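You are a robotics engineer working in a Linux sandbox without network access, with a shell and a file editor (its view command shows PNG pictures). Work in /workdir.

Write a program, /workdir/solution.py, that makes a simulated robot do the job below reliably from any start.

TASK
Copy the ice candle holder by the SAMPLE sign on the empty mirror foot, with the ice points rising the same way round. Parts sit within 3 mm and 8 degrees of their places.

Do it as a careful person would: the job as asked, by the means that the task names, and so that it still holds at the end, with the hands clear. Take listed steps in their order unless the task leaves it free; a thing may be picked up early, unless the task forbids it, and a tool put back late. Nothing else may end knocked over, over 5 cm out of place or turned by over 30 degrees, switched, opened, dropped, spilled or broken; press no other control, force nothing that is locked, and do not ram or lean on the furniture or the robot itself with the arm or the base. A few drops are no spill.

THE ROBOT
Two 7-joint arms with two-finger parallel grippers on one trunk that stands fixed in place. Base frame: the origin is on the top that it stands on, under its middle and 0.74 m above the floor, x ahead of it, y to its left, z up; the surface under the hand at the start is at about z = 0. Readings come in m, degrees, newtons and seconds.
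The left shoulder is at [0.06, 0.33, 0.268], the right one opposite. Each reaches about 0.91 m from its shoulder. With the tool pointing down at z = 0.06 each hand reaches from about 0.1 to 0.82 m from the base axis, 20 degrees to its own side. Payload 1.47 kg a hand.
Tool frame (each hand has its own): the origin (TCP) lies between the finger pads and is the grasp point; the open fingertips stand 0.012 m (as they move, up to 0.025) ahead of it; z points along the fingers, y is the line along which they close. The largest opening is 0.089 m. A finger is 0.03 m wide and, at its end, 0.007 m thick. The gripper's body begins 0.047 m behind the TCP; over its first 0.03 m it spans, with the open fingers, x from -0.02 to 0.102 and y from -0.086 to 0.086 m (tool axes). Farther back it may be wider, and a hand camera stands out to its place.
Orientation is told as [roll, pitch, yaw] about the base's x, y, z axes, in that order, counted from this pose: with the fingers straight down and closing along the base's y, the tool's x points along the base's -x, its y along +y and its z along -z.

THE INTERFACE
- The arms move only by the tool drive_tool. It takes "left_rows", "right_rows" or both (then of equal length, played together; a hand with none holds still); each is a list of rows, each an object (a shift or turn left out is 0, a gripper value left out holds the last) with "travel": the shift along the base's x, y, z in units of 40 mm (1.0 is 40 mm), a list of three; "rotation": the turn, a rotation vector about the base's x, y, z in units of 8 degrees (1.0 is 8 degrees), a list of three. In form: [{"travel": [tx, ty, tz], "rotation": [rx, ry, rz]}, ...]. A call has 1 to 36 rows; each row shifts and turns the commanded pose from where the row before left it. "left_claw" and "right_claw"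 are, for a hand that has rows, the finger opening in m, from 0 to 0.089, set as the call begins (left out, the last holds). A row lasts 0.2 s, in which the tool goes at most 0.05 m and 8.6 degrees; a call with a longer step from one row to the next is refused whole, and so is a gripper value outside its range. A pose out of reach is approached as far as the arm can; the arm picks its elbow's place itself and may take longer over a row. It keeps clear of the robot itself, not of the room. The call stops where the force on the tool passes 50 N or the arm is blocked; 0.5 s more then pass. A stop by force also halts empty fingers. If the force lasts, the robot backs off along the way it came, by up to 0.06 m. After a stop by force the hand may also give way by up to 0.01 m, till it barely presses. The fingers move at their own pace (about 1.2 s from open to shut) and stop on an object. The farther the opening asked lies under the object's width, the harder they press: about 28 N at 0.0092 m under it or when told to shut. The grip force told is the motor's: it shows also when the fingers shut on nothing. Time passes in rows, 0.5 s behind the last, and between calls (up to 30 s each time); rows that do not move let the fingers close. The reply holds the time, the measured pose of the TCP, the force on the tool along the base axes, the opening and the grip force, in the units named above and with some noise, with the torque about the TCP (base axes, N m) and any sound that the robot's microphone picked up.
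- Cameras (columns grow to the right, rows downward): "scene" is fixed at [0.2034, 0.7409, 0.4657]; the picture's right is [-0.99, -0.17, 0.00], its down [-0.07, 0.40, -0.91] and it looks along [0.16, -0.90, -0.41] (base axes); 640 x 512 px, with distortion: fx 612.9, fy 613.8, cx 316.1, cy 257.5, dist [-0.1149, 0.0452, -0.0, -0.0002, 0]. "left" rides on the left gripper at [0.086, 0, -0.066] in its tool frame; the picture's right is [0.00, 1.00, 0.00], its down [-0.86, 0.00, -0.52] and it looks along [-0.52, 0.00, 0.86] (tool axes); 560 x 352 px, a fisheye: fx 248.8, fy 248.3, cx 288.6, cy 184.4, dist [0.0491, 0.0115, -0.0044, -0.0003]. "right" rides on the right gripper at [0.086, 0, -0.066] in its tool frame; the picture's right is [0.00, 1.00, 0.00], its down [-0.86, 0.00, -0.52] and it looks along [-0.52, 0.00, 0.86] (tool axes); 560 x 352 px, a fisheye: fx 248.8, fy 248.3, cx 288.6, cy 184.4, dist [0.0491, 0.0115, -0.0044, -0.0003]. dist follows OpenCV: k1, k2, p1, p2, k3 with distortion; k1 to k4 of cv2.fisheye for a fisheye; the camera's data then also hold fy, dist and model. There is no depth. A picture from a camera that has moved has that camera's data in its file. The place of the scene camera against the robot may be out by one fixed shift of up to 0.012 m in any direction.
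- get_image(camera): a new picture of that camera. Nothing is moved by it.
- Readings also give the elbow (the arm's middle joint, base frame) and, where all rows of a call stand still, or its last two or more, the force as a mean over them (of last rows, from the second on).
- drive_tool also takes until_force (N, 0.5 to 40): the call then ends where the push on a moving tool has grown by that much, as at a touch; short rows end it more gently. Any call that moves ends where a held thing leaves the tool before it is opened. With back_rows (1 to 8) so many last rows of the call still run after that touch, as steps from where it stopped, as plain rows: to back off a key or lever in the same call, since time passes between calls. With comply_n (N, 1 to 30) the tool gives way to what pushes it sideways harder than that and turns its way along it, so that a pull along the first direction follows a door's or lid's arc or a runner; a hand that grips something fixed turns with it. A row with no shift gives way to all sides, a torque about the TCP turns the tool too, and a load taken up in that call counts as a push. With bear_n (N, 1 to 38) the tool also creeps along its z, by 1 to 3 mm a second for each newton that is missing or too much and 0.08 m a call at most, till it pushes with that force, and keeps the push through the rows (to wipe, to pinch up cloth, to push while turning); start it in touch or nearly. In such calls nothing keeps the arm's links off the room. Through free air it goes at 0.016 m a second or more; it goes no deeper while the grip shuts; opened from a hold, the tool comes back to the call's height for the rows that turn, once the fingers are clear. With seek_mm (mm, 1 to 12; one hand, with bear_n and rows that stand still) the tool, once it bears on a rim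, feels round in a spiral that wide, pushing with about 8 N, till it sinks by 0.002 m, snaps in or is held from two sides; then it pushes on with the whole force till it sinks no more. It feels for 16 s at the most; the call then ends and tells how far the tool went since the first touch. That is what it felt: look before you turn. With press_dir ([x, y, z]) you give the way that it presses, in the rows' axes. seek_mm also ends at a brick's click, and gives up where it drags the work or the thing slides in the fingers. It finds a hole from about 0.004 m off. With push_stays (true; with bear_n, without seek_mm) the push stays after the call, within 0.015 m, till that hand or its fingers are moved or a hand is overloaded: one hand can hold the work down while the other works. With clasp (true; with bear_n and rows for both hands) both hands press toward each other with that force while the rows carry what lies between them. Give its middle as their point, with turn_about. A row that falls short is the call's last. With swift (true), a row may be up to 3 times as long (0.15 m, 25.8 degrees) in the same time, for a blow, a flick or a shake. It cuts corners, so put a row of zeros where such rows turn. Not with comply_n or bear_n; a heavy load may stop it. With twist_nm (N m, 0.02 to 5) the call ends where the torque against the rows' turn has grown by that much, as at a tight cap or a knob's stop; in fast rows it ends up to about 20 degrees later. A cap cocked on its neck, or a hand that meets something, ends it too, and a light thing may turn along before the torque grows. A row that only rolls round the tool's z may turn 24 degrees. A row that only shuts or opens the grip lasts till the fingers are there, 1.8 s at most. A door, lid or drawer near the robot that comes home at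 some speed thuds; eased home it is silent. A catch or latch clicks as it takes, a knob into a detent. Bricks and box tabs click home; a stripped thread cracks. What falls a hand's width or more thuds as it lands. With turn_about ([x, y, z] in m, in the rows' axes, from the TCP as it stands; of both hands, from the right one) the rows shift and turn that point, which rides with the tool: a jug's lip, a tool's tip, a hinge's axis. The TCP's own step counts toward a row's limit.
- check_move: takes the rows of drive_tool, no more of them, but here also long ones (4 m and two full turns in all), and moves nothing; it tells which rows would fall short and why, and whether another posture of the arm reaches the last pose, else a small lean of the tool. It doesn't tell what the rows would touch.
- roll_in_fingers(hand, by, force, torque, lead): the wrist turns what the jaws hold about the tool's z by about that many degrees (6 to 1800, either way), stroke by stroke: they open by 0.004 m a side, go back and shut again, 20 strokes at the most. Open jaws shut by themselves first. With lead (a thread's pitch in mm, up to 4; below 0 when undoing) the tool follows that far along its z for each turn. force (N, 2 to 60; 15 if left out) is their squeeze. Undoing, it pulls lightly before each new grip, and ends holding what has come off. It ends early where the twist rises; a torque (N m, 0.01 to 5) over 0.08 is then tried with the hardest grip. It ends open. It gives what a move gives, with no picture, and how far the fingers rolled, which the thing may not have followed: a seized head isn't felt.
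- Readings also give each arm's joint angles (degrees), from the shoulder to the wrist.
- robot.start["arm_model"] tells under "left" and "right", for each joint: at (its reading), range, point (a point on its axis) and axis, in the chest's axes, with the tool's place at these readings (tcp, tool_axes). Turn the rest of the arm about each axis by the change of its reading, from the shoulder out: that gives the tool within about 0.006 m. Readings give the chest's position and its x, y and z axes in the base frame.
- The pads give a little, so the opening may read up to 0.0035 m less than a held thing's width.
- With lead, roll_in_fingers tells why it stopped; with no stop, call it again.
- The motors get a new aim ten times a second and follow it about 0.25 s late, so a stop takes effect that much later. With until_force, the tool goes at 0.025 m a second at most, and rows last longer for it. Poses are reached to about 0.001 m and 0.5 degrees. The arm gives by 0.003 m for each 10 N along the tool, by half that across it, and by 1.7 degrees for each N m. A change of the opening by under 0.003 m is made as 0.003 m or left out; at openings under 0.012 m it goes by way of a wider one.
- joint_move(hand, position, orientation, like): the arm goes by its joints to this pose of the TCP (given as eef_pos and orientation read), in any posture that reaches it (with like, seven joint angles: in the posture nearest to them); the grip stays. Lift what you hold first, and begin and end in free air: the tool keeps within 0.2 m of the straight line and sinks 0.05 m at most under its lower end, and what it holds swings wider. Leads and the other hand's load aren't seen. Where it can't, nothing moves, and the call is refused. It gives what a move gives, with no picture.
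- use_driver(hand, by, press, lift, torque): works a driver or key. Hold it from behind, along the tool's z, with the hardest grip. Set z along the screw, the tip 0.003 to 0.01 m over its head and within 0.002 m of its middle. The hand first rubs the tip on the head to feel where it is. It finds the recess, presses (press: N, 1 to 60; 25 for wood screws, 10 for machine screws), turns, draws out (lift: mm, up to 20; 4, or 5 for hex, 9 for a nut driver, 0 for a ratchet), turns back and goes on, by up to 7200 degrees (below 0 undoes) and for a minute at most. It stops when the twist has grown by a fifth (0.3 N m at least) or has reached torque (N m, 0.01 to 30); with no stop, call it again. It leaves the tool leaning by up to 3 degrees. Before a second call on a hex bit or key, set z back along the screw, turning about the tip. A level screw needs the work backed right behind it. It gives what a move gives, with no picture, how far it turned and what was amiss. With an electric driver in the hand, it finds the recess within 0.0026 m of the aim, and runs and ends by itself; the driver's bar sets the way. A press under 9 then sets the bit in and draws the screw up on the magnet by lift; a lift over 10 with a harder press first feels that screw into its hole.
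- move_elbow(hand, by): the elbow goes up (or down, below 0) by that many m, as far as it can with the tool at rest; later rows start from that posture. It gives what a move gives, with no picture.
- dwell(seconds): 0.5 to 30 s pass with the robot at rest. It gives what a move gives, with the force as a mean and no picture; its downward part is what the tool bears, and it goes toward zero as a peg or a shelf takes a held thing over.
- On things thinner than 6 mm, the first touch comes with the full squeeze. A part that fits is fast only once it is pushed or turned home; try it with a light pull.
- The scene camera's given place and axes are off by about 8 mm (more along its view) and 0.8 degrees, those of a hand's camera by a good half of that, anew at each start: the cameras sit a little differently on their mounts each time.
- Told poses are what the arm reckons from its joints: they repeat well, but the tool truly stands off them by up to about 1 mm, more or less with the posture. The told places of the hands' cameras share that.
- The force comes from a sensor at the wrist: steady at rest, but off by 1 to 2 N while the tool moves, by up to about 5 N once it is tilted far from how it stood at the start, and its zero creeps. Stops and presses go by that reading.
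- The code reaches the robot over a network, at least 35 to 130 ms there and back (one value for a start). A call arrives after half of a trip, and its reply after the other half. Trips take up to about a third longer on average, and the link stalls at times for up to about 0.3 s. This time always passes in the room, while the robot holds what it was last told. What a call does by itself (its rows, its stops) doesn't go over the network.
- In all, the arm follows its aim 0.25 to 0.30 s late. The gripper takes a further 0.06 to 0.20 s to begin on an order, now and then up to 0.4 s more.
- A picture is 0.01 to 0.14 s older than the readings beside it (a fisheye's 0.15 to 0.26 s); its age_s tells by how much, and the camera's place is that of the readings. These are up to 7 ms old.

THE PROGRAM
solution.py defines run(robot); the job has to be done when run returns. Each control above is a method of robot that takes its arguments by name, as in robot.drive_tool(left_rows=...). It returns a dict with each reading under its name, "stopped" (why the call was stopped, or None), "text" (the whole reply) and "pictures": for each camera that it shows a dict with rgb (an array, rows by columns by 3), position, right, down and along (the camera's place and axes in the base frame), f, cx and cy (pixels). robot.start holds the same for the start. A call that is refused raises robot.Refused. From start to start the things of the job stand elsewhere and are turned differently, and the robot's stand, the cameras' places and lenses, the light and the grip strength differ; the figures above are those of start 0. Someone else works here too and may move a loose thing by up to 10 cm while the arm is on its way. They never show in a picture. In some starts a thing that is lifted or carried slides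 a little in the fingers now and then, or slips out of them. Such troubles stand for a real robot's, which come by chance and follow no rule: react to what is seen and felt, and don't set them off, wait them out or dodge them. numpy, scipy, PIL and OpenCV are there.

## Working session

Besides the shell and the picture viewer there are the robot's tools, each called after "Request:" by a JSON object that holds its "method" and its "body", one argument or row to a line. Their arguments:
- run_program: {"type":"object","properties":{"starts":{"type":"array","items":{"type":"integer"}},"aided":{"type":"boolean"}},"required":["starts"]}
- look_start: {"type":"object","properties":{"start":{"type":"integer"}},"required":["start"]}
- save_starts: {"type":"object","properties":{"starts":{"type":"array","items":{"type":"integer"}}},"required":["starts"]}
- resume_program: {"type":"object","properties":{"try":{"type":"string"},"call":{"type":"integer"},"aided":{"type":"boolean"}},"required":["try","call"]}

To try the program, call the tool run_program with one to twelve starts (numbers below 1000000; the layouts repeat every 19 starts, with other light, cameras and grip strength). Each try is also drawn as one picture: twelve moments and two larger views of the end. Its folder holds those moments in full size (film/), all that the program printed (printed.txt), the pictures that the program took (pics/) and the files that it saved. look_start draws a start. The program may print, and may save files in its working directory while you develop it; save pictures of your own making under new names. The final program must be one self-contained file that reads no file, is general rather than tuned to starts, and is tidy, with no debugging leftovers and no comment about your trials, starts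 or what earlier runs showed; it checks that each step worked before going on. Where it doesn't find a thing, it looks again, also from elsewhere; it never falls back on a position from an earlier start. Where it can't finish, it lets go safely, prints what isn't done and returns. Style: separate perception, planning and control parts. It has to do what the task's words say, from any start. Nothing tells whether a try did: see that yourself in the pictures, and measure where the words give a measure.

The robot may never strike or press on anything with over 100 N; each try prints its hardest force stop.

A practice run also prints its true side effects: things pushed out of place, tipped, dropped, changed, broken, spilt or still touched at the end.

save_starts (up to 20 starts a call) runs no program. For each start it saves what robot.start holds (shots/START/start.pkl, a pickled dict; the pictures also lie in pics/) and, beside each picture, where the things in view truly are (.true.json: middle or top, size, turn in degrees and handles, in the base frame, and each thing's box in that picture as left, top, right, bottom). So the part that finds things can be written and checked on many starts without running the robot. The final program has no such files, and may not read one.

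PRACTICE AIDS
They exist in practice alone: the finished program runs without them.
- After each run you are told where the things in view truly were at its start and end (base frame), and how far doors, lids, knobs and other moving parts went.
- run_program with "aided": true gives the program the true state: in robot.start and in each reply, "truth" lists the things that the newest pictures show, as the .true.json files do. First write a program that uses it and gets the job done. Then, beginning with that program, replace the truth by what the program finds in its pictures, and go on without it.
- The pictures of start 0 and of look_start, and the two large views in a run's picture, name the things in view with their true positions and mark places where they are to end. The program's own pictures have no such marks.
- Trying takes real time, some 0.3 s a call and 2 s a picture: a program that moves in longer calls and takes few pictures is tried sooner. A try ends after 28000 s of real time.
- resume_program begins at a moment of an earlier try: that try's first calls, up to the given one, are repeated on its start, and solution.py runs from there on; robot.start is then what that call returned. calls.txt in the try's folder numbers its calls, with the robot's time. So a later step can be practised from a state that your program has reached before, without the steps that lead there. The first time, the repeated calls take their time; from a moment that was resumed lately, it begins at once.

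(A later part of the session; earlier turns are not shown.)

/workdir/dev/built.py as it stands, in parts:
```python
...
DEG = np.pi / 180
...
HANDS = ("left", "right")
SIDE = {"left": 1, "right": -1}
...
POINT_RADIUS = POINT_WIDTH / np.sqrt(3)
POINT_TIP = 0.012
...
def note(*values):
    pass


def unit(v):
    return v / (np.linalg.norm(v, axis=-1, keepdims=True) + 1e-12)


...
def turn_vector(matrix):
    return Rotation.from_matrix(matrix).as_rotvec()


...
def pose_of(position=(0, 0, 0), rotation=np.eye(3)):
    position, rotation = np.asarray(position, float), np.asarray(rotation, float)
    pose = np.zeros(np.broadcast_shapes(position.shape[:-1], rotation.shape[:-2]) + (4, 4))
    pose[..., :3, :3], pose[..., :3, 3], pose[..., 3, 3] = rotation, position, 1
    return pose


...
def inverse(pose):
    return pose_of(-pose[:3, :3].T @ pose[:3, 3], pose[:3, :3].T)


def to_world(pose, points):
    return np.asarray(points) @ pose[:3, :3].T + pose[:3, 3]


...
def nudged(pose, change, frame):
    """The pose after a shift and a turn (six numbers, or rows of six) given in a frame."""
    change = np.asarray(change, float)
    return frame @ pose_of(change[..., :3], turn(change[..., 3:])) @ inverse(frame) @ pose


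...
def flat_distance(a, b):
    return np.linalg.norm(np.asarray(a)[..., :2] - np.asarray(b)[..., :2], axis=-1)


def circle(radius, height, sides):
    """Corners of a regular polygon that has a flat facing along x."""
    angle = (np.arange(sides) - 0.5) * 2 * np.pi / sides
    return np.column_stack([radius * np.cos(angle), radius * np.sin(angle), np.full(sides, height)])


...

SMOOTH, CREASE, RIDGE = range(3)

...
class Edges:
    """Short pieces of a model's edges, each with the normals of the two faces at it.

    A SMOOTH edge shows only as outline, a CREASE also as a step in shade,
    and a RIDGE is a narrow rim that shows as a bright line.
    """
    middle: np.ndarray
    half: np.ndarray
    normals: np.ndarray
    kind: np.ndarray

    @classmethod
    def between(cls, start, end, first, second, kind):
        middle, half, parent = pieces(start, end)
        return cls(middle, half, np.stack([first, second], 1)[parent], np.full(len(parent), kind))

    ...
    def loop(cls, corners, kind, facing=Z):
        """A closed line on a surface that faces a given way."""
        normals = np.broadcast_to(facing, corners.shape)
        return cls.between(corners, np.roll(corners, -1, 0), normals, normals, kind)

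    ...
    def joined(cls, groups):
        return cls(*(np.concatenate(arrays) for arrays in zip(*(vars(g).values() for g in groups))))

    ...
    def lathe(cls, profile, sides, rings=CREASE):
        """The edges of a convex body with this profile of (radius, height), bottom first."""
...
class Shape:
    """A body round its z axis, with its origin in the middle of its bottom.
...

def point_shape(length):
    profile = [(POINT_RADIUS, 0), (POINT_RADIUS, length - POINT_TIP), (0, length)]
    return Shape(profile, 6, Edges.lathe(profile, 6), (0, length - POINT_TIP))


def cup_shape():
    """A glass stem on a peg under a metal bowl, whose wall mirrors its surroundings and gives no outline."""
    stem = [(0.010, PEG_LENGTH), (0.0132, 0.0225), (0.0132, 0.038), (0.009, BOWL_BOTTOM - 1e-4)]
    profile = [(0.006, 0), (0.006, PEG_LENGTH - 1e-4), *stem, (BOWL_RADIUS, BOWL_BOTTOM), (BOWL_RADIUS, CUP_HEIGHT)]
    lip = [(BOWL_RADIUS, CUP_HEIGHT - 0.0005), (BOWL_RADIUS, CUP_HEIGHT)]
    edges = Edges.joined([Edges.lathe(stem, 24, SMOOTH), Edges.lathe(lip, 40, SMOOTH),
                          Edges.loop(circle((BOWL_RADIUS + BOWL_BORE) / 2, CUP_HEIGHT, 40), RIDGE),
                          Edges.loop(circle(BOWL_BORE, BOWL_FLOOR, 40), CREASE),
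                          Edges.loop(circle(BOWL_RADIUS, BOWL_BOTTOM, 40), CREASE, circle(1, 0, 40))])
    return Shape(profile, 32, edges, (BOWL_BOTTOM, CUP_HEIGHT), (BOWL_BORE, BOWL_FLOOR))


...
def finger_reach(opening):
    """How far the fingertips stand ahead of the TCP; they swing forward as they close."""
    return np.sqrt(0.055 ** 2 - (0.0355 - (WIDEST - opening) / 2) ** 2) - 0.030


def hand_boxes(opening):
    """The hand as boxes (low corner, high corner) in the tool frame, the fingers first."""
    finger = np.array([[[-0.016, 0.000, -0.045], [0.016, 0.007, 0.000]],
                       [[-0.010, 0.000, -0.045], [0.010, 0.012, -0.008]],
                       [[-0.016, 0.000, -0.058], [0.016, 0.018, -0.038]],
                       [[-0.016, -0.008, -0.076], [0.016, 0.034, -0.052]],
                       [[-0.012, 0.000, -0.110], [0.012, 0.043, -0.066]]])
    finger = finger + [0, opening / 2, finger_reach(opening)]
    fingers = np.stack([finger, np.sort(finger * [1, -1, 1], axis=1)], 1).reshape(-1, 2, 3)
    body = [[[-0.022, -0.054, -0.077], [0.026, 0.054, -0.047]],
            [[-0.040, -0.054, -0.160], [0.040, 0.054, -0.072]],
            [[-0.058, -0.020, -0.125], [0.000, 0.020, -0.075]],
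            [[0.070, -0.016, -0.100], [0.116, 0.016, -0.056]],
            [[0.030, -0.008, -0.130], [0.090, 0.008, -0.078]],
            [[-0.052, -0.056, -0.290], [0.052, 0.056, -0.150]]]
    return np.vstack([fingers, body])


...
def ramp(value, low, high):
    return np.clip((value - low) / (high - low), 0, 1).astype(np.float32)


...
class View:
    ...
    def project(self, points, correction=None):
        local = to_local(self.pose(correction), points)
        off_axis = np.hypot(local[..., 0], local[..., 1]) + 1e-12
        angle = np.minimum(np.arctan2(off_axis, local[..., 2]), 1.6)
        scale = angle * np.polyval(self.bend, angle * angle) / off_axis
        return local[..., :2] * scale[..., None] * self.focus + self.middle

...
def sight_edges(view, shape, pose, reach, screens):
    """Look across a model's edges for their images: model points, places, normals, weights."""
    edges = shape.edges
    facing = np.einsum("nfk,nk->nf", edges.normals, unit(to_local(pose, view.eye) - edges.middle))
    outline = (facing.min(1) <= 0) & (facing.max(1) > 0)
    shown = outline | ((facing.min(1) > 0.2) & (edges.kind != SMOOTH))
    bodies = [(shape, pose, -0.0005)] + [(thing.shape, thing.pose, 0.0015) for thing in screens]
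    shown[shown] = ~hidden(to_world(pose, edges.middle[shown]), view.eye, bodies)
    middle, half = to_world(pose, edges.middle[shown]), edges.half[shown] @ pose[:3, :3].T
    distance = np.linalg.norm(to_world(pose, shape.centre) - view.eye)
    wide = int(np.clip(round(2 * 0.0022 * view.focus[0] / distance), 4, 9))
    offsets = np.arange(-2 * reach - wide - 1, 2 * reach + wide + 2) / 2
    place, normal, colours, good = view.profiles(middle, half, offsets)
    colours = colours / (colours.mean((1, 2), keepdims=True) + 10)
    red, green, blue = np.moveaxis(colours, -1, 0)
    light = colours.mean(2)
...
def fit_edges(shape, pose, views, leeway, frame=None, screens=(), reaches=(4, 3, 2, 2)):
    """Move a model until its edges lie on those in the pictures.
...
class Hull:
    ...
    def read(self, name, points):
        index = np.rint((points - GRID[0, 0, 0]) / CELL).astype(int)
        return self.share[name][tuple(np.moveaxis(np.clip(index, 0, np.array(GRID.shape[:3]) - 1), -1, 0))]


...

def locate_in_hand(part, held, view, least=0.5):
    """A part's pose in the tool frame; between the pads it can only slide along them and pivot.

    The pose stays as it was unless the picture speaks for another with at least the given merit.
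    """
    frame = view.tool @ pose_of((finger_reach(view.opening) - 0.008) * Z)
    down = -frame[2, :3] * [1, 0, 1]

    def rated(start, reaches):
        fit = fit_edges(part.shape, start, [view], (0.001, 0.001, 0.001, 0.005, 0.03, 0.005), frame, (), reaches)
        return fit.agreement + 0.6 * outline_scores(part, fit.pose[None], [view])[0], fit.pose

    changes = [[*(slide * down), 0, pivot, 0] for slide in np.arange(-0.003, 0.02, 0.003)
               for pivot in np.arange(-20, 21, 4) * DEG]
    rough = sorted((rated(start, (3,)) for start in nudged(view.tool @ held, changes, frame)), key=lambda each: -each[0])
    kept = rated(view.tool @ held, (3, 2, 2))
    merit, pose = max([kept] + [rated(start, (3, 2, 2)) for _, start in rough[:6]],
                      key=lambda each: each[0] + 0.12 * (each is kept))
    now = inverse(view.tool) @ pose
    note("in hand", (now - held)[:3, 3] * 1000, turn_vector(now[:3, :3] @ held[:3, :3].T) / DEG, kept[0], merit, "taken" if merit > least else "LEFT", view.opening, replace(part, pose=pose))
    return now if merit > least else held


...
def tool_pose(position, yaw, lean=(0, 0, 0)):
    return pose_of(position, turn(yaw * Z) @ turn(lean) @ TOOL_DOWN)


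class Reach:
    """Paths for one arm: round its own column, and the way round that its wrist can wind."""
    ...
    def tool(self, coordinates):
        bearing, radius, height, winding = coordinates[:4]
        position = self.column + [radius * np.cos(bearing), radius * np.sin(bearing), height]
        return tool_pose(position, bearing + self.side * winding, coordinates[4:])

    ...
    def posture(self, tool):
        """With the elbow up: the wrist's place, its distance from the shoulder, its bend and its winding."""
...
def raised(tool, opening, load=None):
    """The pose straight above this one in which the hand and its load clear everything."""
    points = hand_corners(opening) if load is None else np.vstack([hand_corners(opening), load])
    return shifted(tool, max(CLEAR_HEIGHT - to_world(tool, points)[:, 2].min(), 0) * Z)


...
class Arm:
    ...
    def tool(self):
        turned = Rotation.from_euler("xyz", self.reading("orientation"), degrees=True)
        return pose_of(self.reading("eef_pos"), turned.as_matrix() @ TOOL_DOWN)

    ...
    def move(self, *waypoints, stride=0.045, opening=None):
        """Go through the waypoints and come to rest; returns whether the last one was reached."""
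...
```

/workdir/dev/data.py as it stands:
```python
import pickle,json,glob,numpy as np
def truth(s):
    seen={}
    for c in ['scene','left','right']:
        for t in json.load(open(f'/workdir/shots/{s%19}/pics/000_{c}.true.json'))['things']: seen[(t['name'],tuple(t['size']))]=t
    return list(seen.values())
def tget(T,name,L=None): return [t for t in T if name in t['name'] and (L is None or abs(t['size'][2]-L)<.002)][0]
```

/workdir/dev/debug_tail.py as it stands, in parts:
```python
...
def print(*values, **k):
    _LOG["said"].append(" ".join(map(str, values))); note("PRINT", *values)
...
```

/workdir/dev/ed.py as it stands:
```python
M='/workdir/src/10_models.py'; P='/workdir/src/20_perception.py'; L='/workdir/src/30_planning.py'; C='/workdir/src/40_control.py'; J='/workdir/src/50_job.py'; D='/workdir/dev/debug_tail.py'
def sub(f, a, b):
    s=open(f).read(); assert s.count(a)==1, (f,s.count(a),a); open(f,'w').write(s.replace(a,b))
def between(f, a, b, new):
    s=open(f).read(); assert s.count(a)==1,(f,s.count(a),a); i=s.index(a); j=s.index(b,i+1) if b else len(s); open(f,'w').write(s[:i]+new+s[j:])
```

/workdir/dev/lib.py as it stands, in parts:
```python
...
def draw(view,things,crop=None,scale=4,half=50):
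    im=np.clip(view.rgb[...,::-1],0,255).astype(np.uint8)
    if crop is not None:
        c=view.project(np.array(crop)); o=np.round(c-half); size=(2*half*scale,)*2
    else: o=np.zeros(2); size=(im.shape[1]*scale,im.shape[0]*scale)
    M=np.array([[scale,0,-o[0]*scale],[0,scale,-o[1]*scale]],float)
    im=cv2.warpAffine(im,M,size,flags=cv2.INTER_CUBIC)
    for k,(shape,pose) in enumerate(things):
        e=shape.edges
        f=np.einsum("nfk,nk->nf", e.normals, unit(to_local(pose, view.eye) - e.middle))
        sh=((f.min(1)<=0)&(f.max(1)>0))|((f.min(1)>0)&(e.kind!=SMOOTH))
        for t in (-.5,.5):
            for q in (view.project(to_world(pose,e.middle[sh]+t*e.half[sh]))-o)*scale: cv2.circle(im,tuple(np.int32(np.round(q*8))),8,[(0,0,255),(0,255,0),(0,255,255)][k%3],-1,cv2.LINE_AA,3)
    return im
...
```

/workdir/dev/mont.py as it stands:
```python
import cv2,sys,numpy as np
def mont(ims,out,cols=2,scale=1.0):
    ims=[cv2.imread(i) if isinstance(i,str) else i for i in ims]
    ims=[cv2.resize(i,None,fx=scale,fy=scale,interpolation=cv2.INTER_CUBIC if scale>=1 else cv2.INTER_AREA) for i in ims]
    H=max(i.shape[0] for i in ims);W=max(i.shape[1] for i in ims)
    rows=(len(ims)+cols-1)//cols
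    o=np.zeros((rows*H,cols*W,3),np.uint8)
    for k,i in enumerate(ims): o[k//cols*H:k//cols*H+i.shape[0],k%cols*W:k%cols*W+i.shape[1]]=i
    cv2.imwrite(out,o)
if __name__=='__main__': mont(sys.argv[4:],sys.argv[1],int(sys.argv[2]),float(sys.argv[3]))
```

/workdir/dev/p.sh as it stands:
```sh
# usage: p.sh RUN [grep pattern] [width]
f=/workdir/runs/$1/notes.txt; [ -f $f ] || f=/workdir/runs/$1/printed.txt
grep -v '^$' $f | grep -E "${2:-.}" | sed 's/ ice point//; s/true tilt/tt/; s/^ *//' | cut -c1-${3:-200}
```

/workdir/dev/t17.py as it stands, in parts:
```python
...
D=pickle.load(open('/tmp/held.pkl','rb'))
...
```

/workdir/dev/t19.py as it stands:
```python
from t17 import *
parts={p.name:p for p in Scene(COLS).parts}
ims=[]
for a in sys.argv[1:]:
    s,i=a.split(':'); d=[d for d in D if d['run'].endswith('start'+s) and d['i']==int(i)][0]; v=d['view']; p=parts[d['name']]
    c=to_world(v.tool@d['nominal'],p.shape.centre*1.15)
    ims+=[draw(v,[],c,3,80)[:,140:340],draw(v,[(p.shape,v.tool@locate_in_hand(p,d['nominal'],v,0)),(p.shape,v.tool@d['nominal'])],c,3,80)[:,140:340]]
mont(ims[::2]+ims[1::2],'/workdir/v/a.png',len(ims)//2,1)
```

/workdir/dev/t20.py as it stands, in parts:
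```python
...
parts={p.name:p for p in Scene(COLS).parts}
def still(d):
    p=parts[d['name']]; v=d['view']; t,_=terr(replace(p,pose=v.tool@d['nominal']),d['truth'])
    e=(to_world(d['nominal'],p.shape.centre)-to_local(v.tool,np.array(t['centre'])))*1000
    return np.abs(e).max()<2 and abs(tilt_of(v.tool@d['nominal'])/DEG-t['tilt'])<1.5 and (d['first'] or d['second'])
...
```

```bash
cd /workdir/dev; cat > /tmp/e.py <<'EOF'
from ed import *
between(M,"def point_shape(length):","def cup_shape",'''def point_shape(length):
    """A six-sided glass shaft with a blunt tip; the edges of its base are broken."""
    top = [(POINT_RADIUS, length - POINT_TIP), (0.0011, length)]
    edges = Edges.joined([Edges.lathe([(POINT_RADIUS, 0.0007), *top], 6),
                          Edges.loop(circle(POINT_RADIUS - 0.0003, 0.0007, 6), BEHIND_GLASS, Z - circle(0.4, 0, 12)[1::2])])
    return Shape([(POINT_RADIUS, 0), *top], 6, edges, (0, length - POINT_TIP))


''')
sub(M,"Edges.loop(circle(POINT_RADIUS - 0.0003, 0.0007, 6), BEHIND_GLASS, Z - circle(0.4, 0, 12)[1::2])","Edges.loop(base, BEHIND_GLASS, -unit((base + np.roll(base, -1, 0)) * [1, 1, 0]))")
sub(M,"    top = [(POINT_RADIUS, length - POINT_TIP), (0.0011, length)]\n","    top, base = [(POINT_RADIUS, length - POINT_TIP), (0.0011, length)], circle(POINT_RADIUS, 0.0007, 6)\n")
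sub(M,"SMOOTH, CREASE, RIDGE = range(3)","SMOOTH, CREASE, RIDGE, BEHIND_GLASS = range(4)")
sub(M,'''    A SMOOTH edge shows only as outline, a CREASE also as a step in shade,
    and a RIDGE is a narrow rim that shows as a bright line.''','''    A SMOOTH edge shows only as outline, a CREASE also as a step in shade, a RIDGE is a narrow rim
    that shows as a bright line, and an edge BEHIND_GLASS shows through its own body.''')
sub(P,'''    bodies = [(shape, pose, -0.0005)] + [(thing.shape, thing.pose, 0.0015) for thing in screens]
''','''    bodies = [(thing.shape, thing.pose, 0.0015) for thing in screens]
    if BEHIND_GLASS not in edges.kind:
        bodies.append((shape, pose, -0.0005))
''')
between(P,"def locate_in_hand(",None,'''def fit_in_hand(shape, held, view, reaches=(2, 2)):
    """Refine a pose in the tool frame; its merit comes first and is told mostly by the edges that a slip would move."""
    frame = view.tool @ pad_frame(view.opening)
    pose = fit_edges(shape, view.tool @ held, [view], (0.0004, 0.001, 0.0004, 0.005, 0.01, 0.005), frame, (), reaches).pose
    points, found, normal, weight = sight_edges(view, shape, pose, 2, ())
    miss = ((view.project(to_world(pose, points)) - found) * normal).sum(1)
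    share = 0.15 + normal[:, 1] ** 2
    return np.sum(share * ramp(weight, 0, 0.15) * np.exp(-miss ** 2)) / (share.sum() + 1), inverse(view.tool) @ pose


def locate_in_hand(part, held, view):
    """A part's pose in the tool frame; between the pads it can only slide down along them and pivot."""
    down = -view.tool[2, :3] * [1, 0, 1]
    changes = [[*(slide * down), 0, pivot, 0] for slide in np.arange(-0.002, 0.019, 0.002)
               for pivot in np.arange(-18, 19, 3) * DEG]
    rough = [fit_in_hand(part.shape, start, view, (3,)) for start in nudged(held, changes, pad_frame(view.opening))]
    kept = fit_in_hand(part.shape, held, view)
    fits = [fit_in_hand(part.shape, start, view) for _, start in sorted(rough, key=lambda fit: -fit[0])[:8]]
    merit, now = max([kept, *fits], key=lambda fit: fit[0] + 0.12 * (fit is kept))
    note("in hand", (now - held)[:3, 3] * 1000, turn_vector(now[:3, :3] @ held[:3, :3].T) / DEG, kept[0], max(f[0] for f in fits), view.opening, replace(part, pose=view.tool @ now))
    return now


''')
sub(M,'''def hand_boxes(opening):''','''def pad_frame(opening):
    """The middle of the pads' grip, in the tool frame."""
    return pose_of((finger_reach(opening) - 0.008) * Z)


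def hand_boxes(opening):''')
EOF
python3 -c "exec(open('/tmp/e.py').read())"; sed -i "s/d\['nominal'\],v,0)/d['nominal'],v)/" t19.py
cat > t21.py <<'EOF'
from t20 import *
from multiprocessing import Pool
import built
def one(k):
    d=D[k]; p=parts[d['name']]; v=d['view']; out=[]; built.note=lambda *a: out.append(a); rng=np.random.default_rng(k); nom=d['nominal']
    now=locate_in_hand(p,nom,v); kept,best=out[-1][3:5]
    down=-v.tool[2,:3]*[1,0,1]; res=[]
    for ch in ([*(-rng.uniform(.003,.013)*down),0,0,0],[0,0,0,0,rng.choice([-1,1])*rng.uniform(4,10)*DEG,0]):
        n2=locate_in_hand(p,nudged(nom,ch,pad_frame(v.opening)),v); res+=[out[-1][3],np.linalg.norm((n2-nom)[:3,3])*1000]
    return d['run'][9:],d['i'],p.name[:9],d['first'],kept,best,np.linalg.norm((now-nom)[:3,3])*1000,*res
if __name__=='__main__':
  with Pool(2) as P: R=P.map(one,[k for k,d in enumerate(D) if still(d)])
  for g in ('cle','mm tea','candle','tea light'):
    for f in (True,False):
      a=np.array([r[4:] for r in R if g in r[2] and r[3]==f]); q=lambda c: np.percentile(a[:,c],[0,50,100])
      print(g,'high' if f else 'near',len(a),'kept',q(0),'gain',np.percentile(a[:,1]-a[:,0],[50,100]),'err',q(2)[1:],'| slide kept',q(3)[1:],'err',q(4)[1:],'| pivot kept',q(5)[1:],'err',q(6)[1:])
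  for r in R:
    if max(r[6],r[8],r[10])>2.5: print(r[:4],np.array(r[4:]))
EOF
export OMP_NUM_THREADS=1; time python3 t21.py
```

```text
cle high 29 kept [0.27 0.62 0.8 ] gain [0.05 0.38] err [0.52 5.34] | slide kept [0.2  0.33] err [ 1.   13.08] | pivot kept [0.29 0.44] err [0.96 5.06]
cle near 26 kept [0.19 0.62 0.8 ] gain [0.05 0.36] err [ 0.5  12.46] | slide kept [0.15 0.44] err [ 1.01 15.48] | pivot kept [0.28 0.82] err [ 0.83 27.53]
mm tea high 13 kept [0.42 0.64 0.78] gain [0.03 0.12] err [0.46 0.79] | slide kept [0.17 0.35] err [ 0.69 12.34] | pivot kept [0.29 0.37] err [ 0.62 13.81]
mm tea near 11 kept [0.26 0.66 0.8 ] gain [0.02 0.31] err [ 0.55 12.37] | slide kept [0.19 0.38] err [ 0.8  11.45] | pivot kept [0.25 0.47] err [ 0.72 20.96]
candle high 7 kept [0.29 0.75 0.81] gain [0.01 0.49] err [0.7  1.79] | slide kept [0.2  0.37] err [0.93 1.75] | pivot kept [0.23 0.44] err [0.73 1.79]
candle near 8 kept [0.38 0.72 0.79] gain [0.01 0.32] err [0.61 1.73] | slide kept [0.22 0.32] err [0.67 1.57] | pivot kept [0.37 0.56] err [0.65 1.67]
tea light high 7 kept [0.59 0.71 0.89] gain [0.12 0.3 ] err [0.58 2.45] | slide kept [0.07 0.12] err [1.2  3.17] | pivot kept [0.4  0.45] err [1.46 2.35]
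tea light near 6 kept [0.57 0.78 0.88] gain [0.05 0.33] err [0.52 1.9 ] | slide kept [0.06 0.17] err [1.22 2.09] | pivot kept [0.43 0.59] err [0.75 1.94]
('10', 65, '90 mm cle', True) [ 0.44  0.49  0.31  0.14 13.08  0.36  0.81]
('10', 66, '90 mm cle', False) [ 0.43  0.5   0.29  0.21  6.68  0.37 20.04]
('11', 31, '78 mm tea', True) [ 0.42  0.54  0.69  0.3  12.34  0.29 13.81]
('11', 32, '78 mm tea', False) [ 0.26  0.58 12.37  0.19 11.45  0.32 12.38]
('11', 48, '90 mm cle', True) [0.5  0.55 0.34 0.25 0.57 0.4  5.06]
('11', 49, '90 mm cle', False) [ 0.43  0.56  3.91  0.19 15.48  0.37  3.97]
('11', 80, '90 mm cle', False) [ 0.26  0.51 12.46  0.22  2.64  0.51  9.37]
('12', 131, '66 mm cle', True) [ 0.47  0.53  0.79  0.14 12.29  0.4   3.77]
('12', 142, '78 mm tea', False) [ 0.57  0.58  0.39  0.38  0.46  0.43 20.96]
('13', 32, '78 mm tea', False) [ 0.35  0.52 12.24  0.17  2.53  0.25 12.2 ]
('14', 52, 'tea light', True) [0.59 0.89 2.45 0.01 3.17 0.33 2.35]
('14', 58, '90 mm cle', False) [ 0.36  0.44  0.51  0.12  3.41  0.33 27.53]
('15', 97, '90 mm cle', True) [0.27 0.44 3.72 0.22 3.51 0.22 3.59]
('17', 27, '66 mm cle', False) [0.19 0.55 2.36 0.44 4.5  0.27 2.74]
('17', 46, '90 mm cle', True) [0.34 0.5  5.34 0.19 3.39 0.15 4.71]
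('17', 47, '90 mm cle', False) [ 0.41  0.48  0.33  0.15  1.28  0.1  19.67]
real	1m53.520s
user	3m26.432s
sys	0m1.803s
```

```bash
cd /workdir/dev; sed -i 's/,c,3,80)\[:,140:340\]/,c,2.5,100)[:,150:350]/g' t19.py; sed -i 's/size=(2\*half\*scale,)\*2/size=(int(2*half*scale),)*2/' lib.py; python3 t19.py 11:31 11:32 13:32 12:142 10:65 12:131 17:46 14:52
```

```text
(no output)
```

View /workdir/v/a.png

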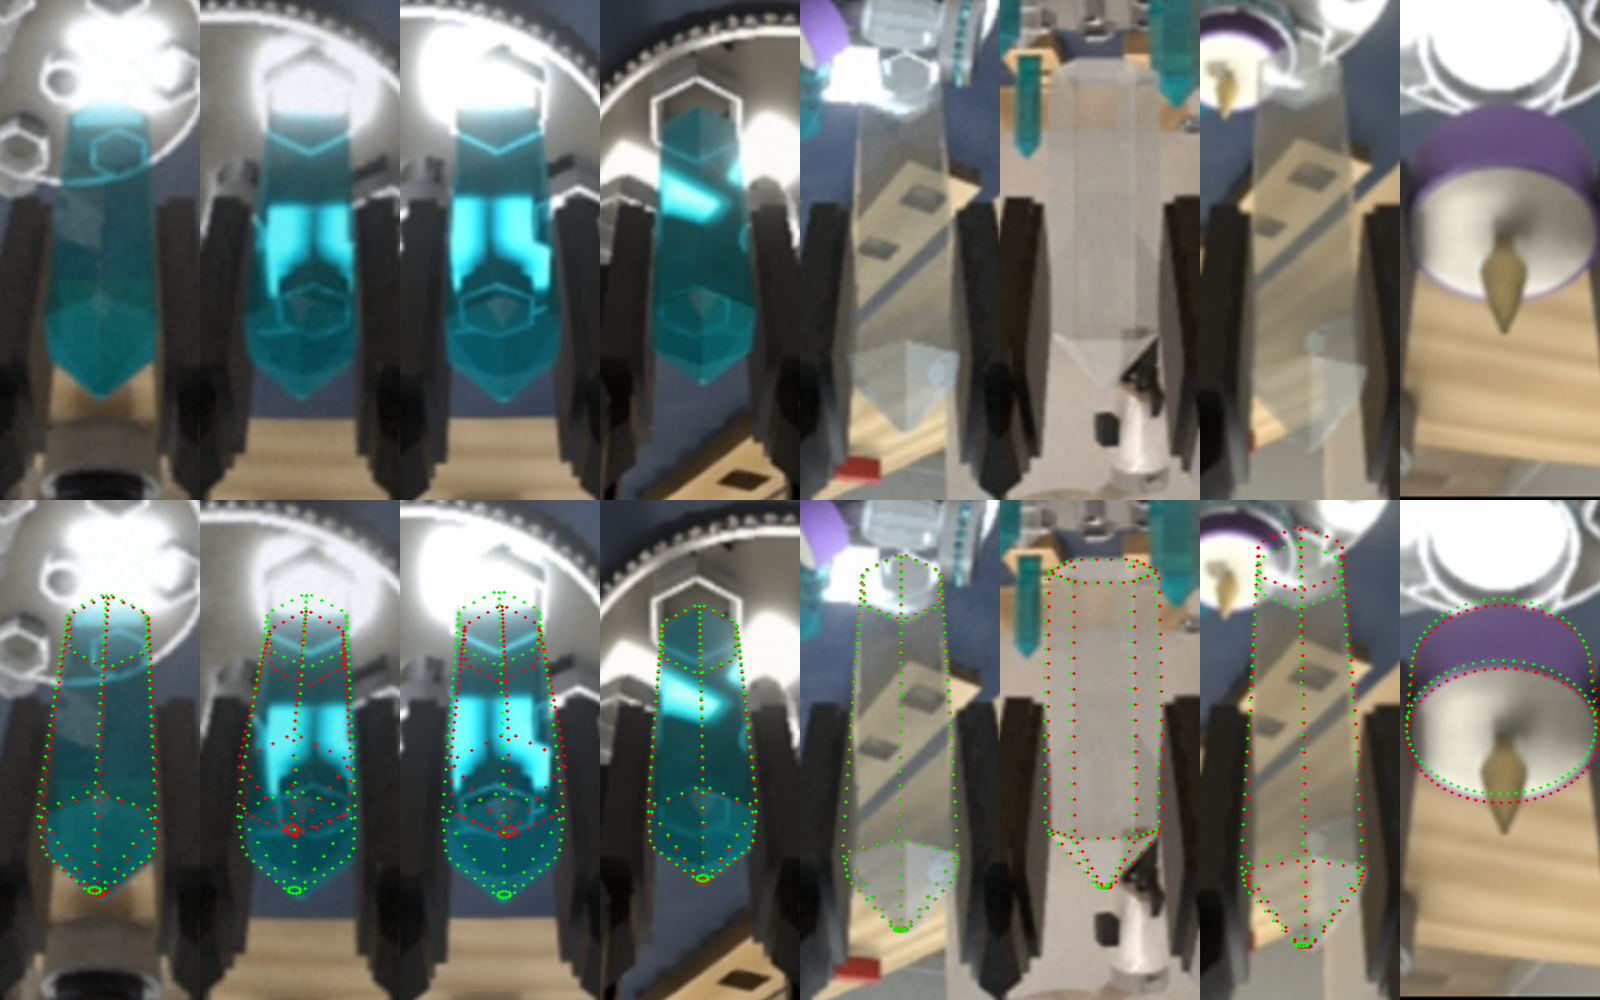

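```bash
cd /workdir/dev; sh p.sh 009_start12 "^ *[0-9]+ v|Setb" 250 | grep -B5 "TROUBLE" | grep -v "close\|TROUBLE" | head -14;  sh p.sh 009_start15 "^ *[0-9]+ v|Setb" 250 | grep -B5 "TROUBLE the left" | grep -v "close\|TROUBLE" | head; grep -h "short\|again" ../runs/009_start1[1346-7]/printed.txt | cut -c1-150
```

```text
187 v28 check right 19 right hand would fall short: row 8, 9, 10, 11, 12, 13 (row 8: the arm would meet the other arm; short by 0.088 m and 6.0 degrees; 
187 v28 plan 54 mm teal stand 454 left stand cost 5.07 open 0.041 len 0.017 pick [146.0 177.1 29.8] yaw -178 lean [0.24 51.5] place [380.0 231.5 49.1] yaw -90 lean [0.00 -40.0]
196 v29 short [-0.66 -1.1 61.5] [0.50 -1.5 -0.50] clock: 196.1
197 v29 moved again [-1.9 -2.5 54.4] [166.7 -66.8 -47.1 181.0 -64.4 113.9 175.5] [0.50 -1.4 -0.20] clock: 196.9
--
248 v43 found mirror fo at [369.2 -65.5 20.1] tilt 0.0 | err [-0.80 0.47 0.11] tt 0
262 v43 plan 54 mm teal stand 310 left stand cost 4.97 open 0.041 len 0.015 pick [151.2 177.0 29.7] yaw -178 lean [-1.2 51.5] place [380.0 232.0 44.1] yaw -90 lean [0.00 -40.0]
270 v44 short [-0.74 -2.2 63.8] [0.20 -1.5 -0.30] clock: 269.8
271 v44 moved again [-0.74 -2.0 63.8] [167.9 -72.9 -47.0 181.1 -64.6 120.5 175.5] [0.40 -1.7 -0.50] clock: 270.6
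--
323 v58 found mirror fo at [369.4 -65.4 20.1] tilt 0.0 | err [-0.62 0.60 0.15] tt 0
337 v58 plan 54 mm teal stand 406 left stand cost 4.96 open 0.041 len 0.015 pick [146.3 177.1 29.9] yaw -178 lean [-1.1 50.8] place [380.0 231.7 49.1] yaw -90 lean [-0.00 -40.0]
347 v59 short [-1.4 -1.4 35.2] [0.30 -1.7 -0.40] clock: 346.9
348 v59 moved again [-2.3 -2.2 25.5] [161.1 -47.2 -47.2 181.0 -66.0 94.9 175.6] [0.50 -1.7 -0.30] clock: 347.7
173 v28 plan 78 mm teal stand 1232 left stand cost 5.32 open 0.041 len 0.015 pick [154.8 117.7 28.0] yaw 168 lean [2.2 61.5] place [269.4 48.2 66.6] yaw -120 lean [-0.00 -30.0]
173 v28 check left 7 left hand would fall short: row 7 (row 7: the arm would meet the robot's body; short by 0.011 m and 0.0 degrees; no clear posture 
173 v28 check left 7 left hand would fall short: row 7 (row 7: the arm would meet the robot's body; short by 0.011 m and 0.0 degrees; no clear posture 
173 v28 check left 7 left hand would fall short: row 7 (row 7: the arm would meet the robot's body; short by 0.011 m and 0.0 degrees; no clear posture 
181 v28 stopped stopped in row 11 (left hand): the arm was blocked (arm near the robot's body); the commanded pose is now the  [-0.10 -0.20 0.00] [0.03 -0.03 0.04]
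--
234 v42 found mirror fo at [375.8 2.6 19.8] tilt 0.0 | err [0.79 0.56 -0.20] tt 0
248 v42 plan 78 mm teal stand 1076 left stand cost 5.32 open 0.041 len 0.011 pick [150.4 119.0 31.8] yaw 166 lean [-3.4 40.3] place [416.0 307.5 71.0] yaw -90 lean [0.00 -50.0]
258 v43 short [-0.37 -1.6 25.7] [0.00 -0.20 -0.30] clock: 258.0
259 v43 moved again [-0.67 -1.3 25.9] [147.3 -76.7 -62.6 181.2 -90.1 101.0 138.1] [0.00 -0.20 0.20] clock: 258.9
```

```bash
cd /workdir/dev; cat > t22.py <<'EOF'
from lib import *
import re,glob
reaches={h:Reach([0.06,0.33*SIDE[h],0.268],SIDE[h]) for h in HANDS}
R=[]
for f in sorted(glob.glob('/workdir/runs/00[789]*/printed.txt')+glob.glob('/workdir/runs/*/notes.txt')):
    T=open(f).read().split('\n')
    for k,l in enumerate(T):
        m=re.search(r'(left|right) (\w+) cost ([\d.]+).*pick \[(.*?)\] yaw (\S+) lean \[(.*?)\] place \[(.*?)\] yaw (\S+) lean \[(.*?)\]',l)
        if not m or ' plan ' not in l: continue
        bad=next((x for x in T[k+1:] if 'TROUBLE' in x or ' plan ' in x),'')
        for j in (4,7):
            t=tool_pose(np.fromstring(m[j],sep=' ')/1000,float(m[j+1])*DEG,np.r_[np.fromstring(m[j+2],sep=' '),0]*DEG)
            w,span,bend,wind=reaches[m[1]].posture(t); up=reaches[m[1]].posture(raised(t,.089))
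            R.append((min(span,up[1]),span,flat_distance(w,reaches[m[1]].column),bend,wind/DEG,f[14:26],m[2],j,'stopped' in bad))
for r in sorted(R)[:24]: print('%.3f span %.3f flat %.3f bend %.2f wind %.0f %s %s %d %s'%r)
EOF
python3 t22.py
```

```text
0.150 span 0.150 flat 0.151 bend 0.45 wind -38 008_start5/p stand 4 False
0.152 span 0.152 flat 0.154 bend 0.31 wind -39 009_start15/ stand 4 False
0.154 span 0.154 flat 0.153 bend 0.56 wind 170 009_start12/ stand 4 True
0.154 span 0.190 flat 0.184 bend 0.34 wind -180 009_start15/ stand 4 True
0.155 span 0.155 flat 0.153 bend 0.71 wind 17 009_start14/ lay 4 False
0.157 span 0.157 flat 0.150 bend 0.59 wind -9 008_start6/p seat 4 False
0.157 span 0.158 flat 0.157 bend 0.56 wind 171 009_start12/ stand 4 True
0.157 span 0.157 flat 0.152 bend 0.75 wind 5 008_start3/p seat 4 False
0.158 span 0.159 flat 0.158 bend 0.55 wind 169 009_start12/ stand 4 True
0.159 span 0.160 flat 0.159 bend 0.55 wind 169 009_start12/ stand 4 True
0.159 span 0.159 flat 0.158 bend 0.56 wind 168 009_start12/ stand 4 True
0.160 span 0.160 flat 0.155 bend 0.75 wind 1 009_start13/ seat 4 False
0.160 span 0.160 flat 0.159 bend 0.56 wind 169 009_start12/ stand 4 True
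0.160 span 0.160 flat 0.159 bend 0.45 wind 52 008_start6/p seat 4 False
0.161 span 0.161 flat 0.158 bend 0.50 wind 78 009_start14/ seat 4 False
0.161 span 0.161 flat 0.163 bend 0.35 wind 151 009_start15/ stand 4 True
0.167 span 0.167 flat 0.163 bend 0.53 wind 30 008_start3/p seat 4 False
0.169 span 0.169 flat 0.165 bend 0.51 wind -26 009_start16/ seat 4 False
0.169 span 0.169 flat 0.168 bend 0.72 wind -2 009_start12/ lay 4 False
0.170 span 0.170 flat 0.164 bend 0.56 wind 33 009_start10/ seat 4 False
0.174 span 0.174 flat 0.170 bend 0.73 wind 6 009_start15/ seat 4 False
0.174 span 0.174 flat 0.173 bend 0.44 wind 82 008_start3/p seat 4 False
0.180 span 0.180 flat 0.180 bend 0.35 wind 73 009_start12/ lay 4 False
0.180 span 0.180 flat 0.178 bend 0.48 wind 62 009_start13/ seat 4 False
```

```bash
cd /workdir/dev; cat > pk.sh <<'EOF'
for r in "$@"; do printf "$r: "; sh /workdir/dev/p.sh $r " plan | down |TROUBLE" 200 | awk '/ plan /{ if ($0 !~ /None/) {p=""; for(i=4;i<9;i++) if ($i=="seat"||$i=="stand"||$i=="lay") {p=$i;break}; printf " | %s%s", $4, (p=="seat"?"":"/" p)}; next} /TROUBLE/{printf " !%s", $(NF-1) "_" $NF; next} / down /{gsub(/\]/,"",$NF); printf " %.1f", $NF}'; echo; done
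EOF
sh pk.sh 007_start0 007_start1 008_start3 008_start5 008_start6 009_start12 009_start13 009_start14 009_start16 009_start17 | cut -c1-420
```

```text
007_start0:  | 42 1.3 | 54 8.7 1.2 | 66 2.3 | 78/stand 1.8 | 78 9.2 2.3 | candle 10.9 10.9 10.9 11.0 9.8 9.8 10.8 10.8 10.8 10.8 10.7 10.7 10.8 10.8 10.9 10.9 8.8 8.8 10.9 10.9 10.8 10.8 10.8 10.7 10.8 10.8 8.1 7.8 10.7 10.7 !its_seat -1.6 | candle 2.1 | tea 0.7 | 90 8.3 0.7 | 102 1.5
007_start1:  | 42 1.3 | 54/stand 1.5 | 54 0.9 | 66 !its_way | 66 1.2 | 78 7.4 -0.1 | candle 2.2 | tea 1.2 | 90 7.9 0.6 | 102 9.0 1.8
008_start3:  | 42 2.2 | 54 1.6 | 66 9.4 10.1 9.7 9.2 9.3 1.8 | 78 1.0 | candle !it_was | candle !it_was | candle !it_was | candle !it_was | 90 2.2 | 102 1.8
008_start5:  | 42/stand 0.8 | 42 1.2 | 54 8.4 8.4 8.8 7.5 0.1 | 66/lay !it_was | 66/lay !it_was | 66/lay !it_was | 66 !it_was | 78 8.7 8.8 0.8 | 66/stand !it_was | 66/lay !it_was
008_start6:  | 42 8.4 0.9 | 54 0.9 | 66 1.8 | 78 0.6 | candle !it_was | 90 1.5 | 102 1.8
009_start12:  | 42/lay -0.5 | 42/stand 1.5 | 42 8.6 8.5 9.3 0.2 | 54/stand !its_way | 54/stand !its_way | 54/stand !its_way | 54/stand !its_way | 54/stand !its_way | 54/stand !its_way | 90/stand 2.6 | 66/lay 1.8 | 66/stand 1.6 | 66 -2.5 | 78 0.3 | candle 0.7 | tea 1.0 | 90 0.5 | 102 9.7 9.9 1.6
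009_start13:  | 42 8.5 8.2 9.5 0.6 | 54 8.3 1.0 | 66 1.1 | 78 1.4 | candle 1.5 | tea 1.6 | 90 0.6 | 102 1.1
009_start14:  | 42 8.1 0.7 | 54/lay 1.0 | 54/stand 2.7 | 54 8.5 8.3 10.0 0.8 | 66 1.4 | 78 0.8 | candle 10.4 10.2 10.4 10.4 9.9 9.9 10.4 10.5 10.6 10.6 10.4 10.3 10.5 10.4 10.5 10.5 -1.3 | tea 2.4 | 90 0.4 | 102 1.1
009_start16:  | 42 7.9 7.8 8.9 -0.1 | 54 8.4 8.4 8.6 8.8 0.6 | 66 1.5 | 78 1.0 | candle 2.3 | tea 0.5 | 90 10.3 10.1 10.6 10.5 10.6 10.5 10.4 10.3 10.7 10.5 10.3 10.2 10.3 10.5 10.3 9.9 10.6 10.0 10.3 10.3 9.9 8.5 8.4 1.5 | 102 0.8
009_start17:  | 42 9.6 11.8 1.7 | 54 8.5 1.0 | 66 1.1 | 78 0.6 | candle 1.7 | tea 1.0 | 90 0.9 | 102 8.8 11.5 1.7
```

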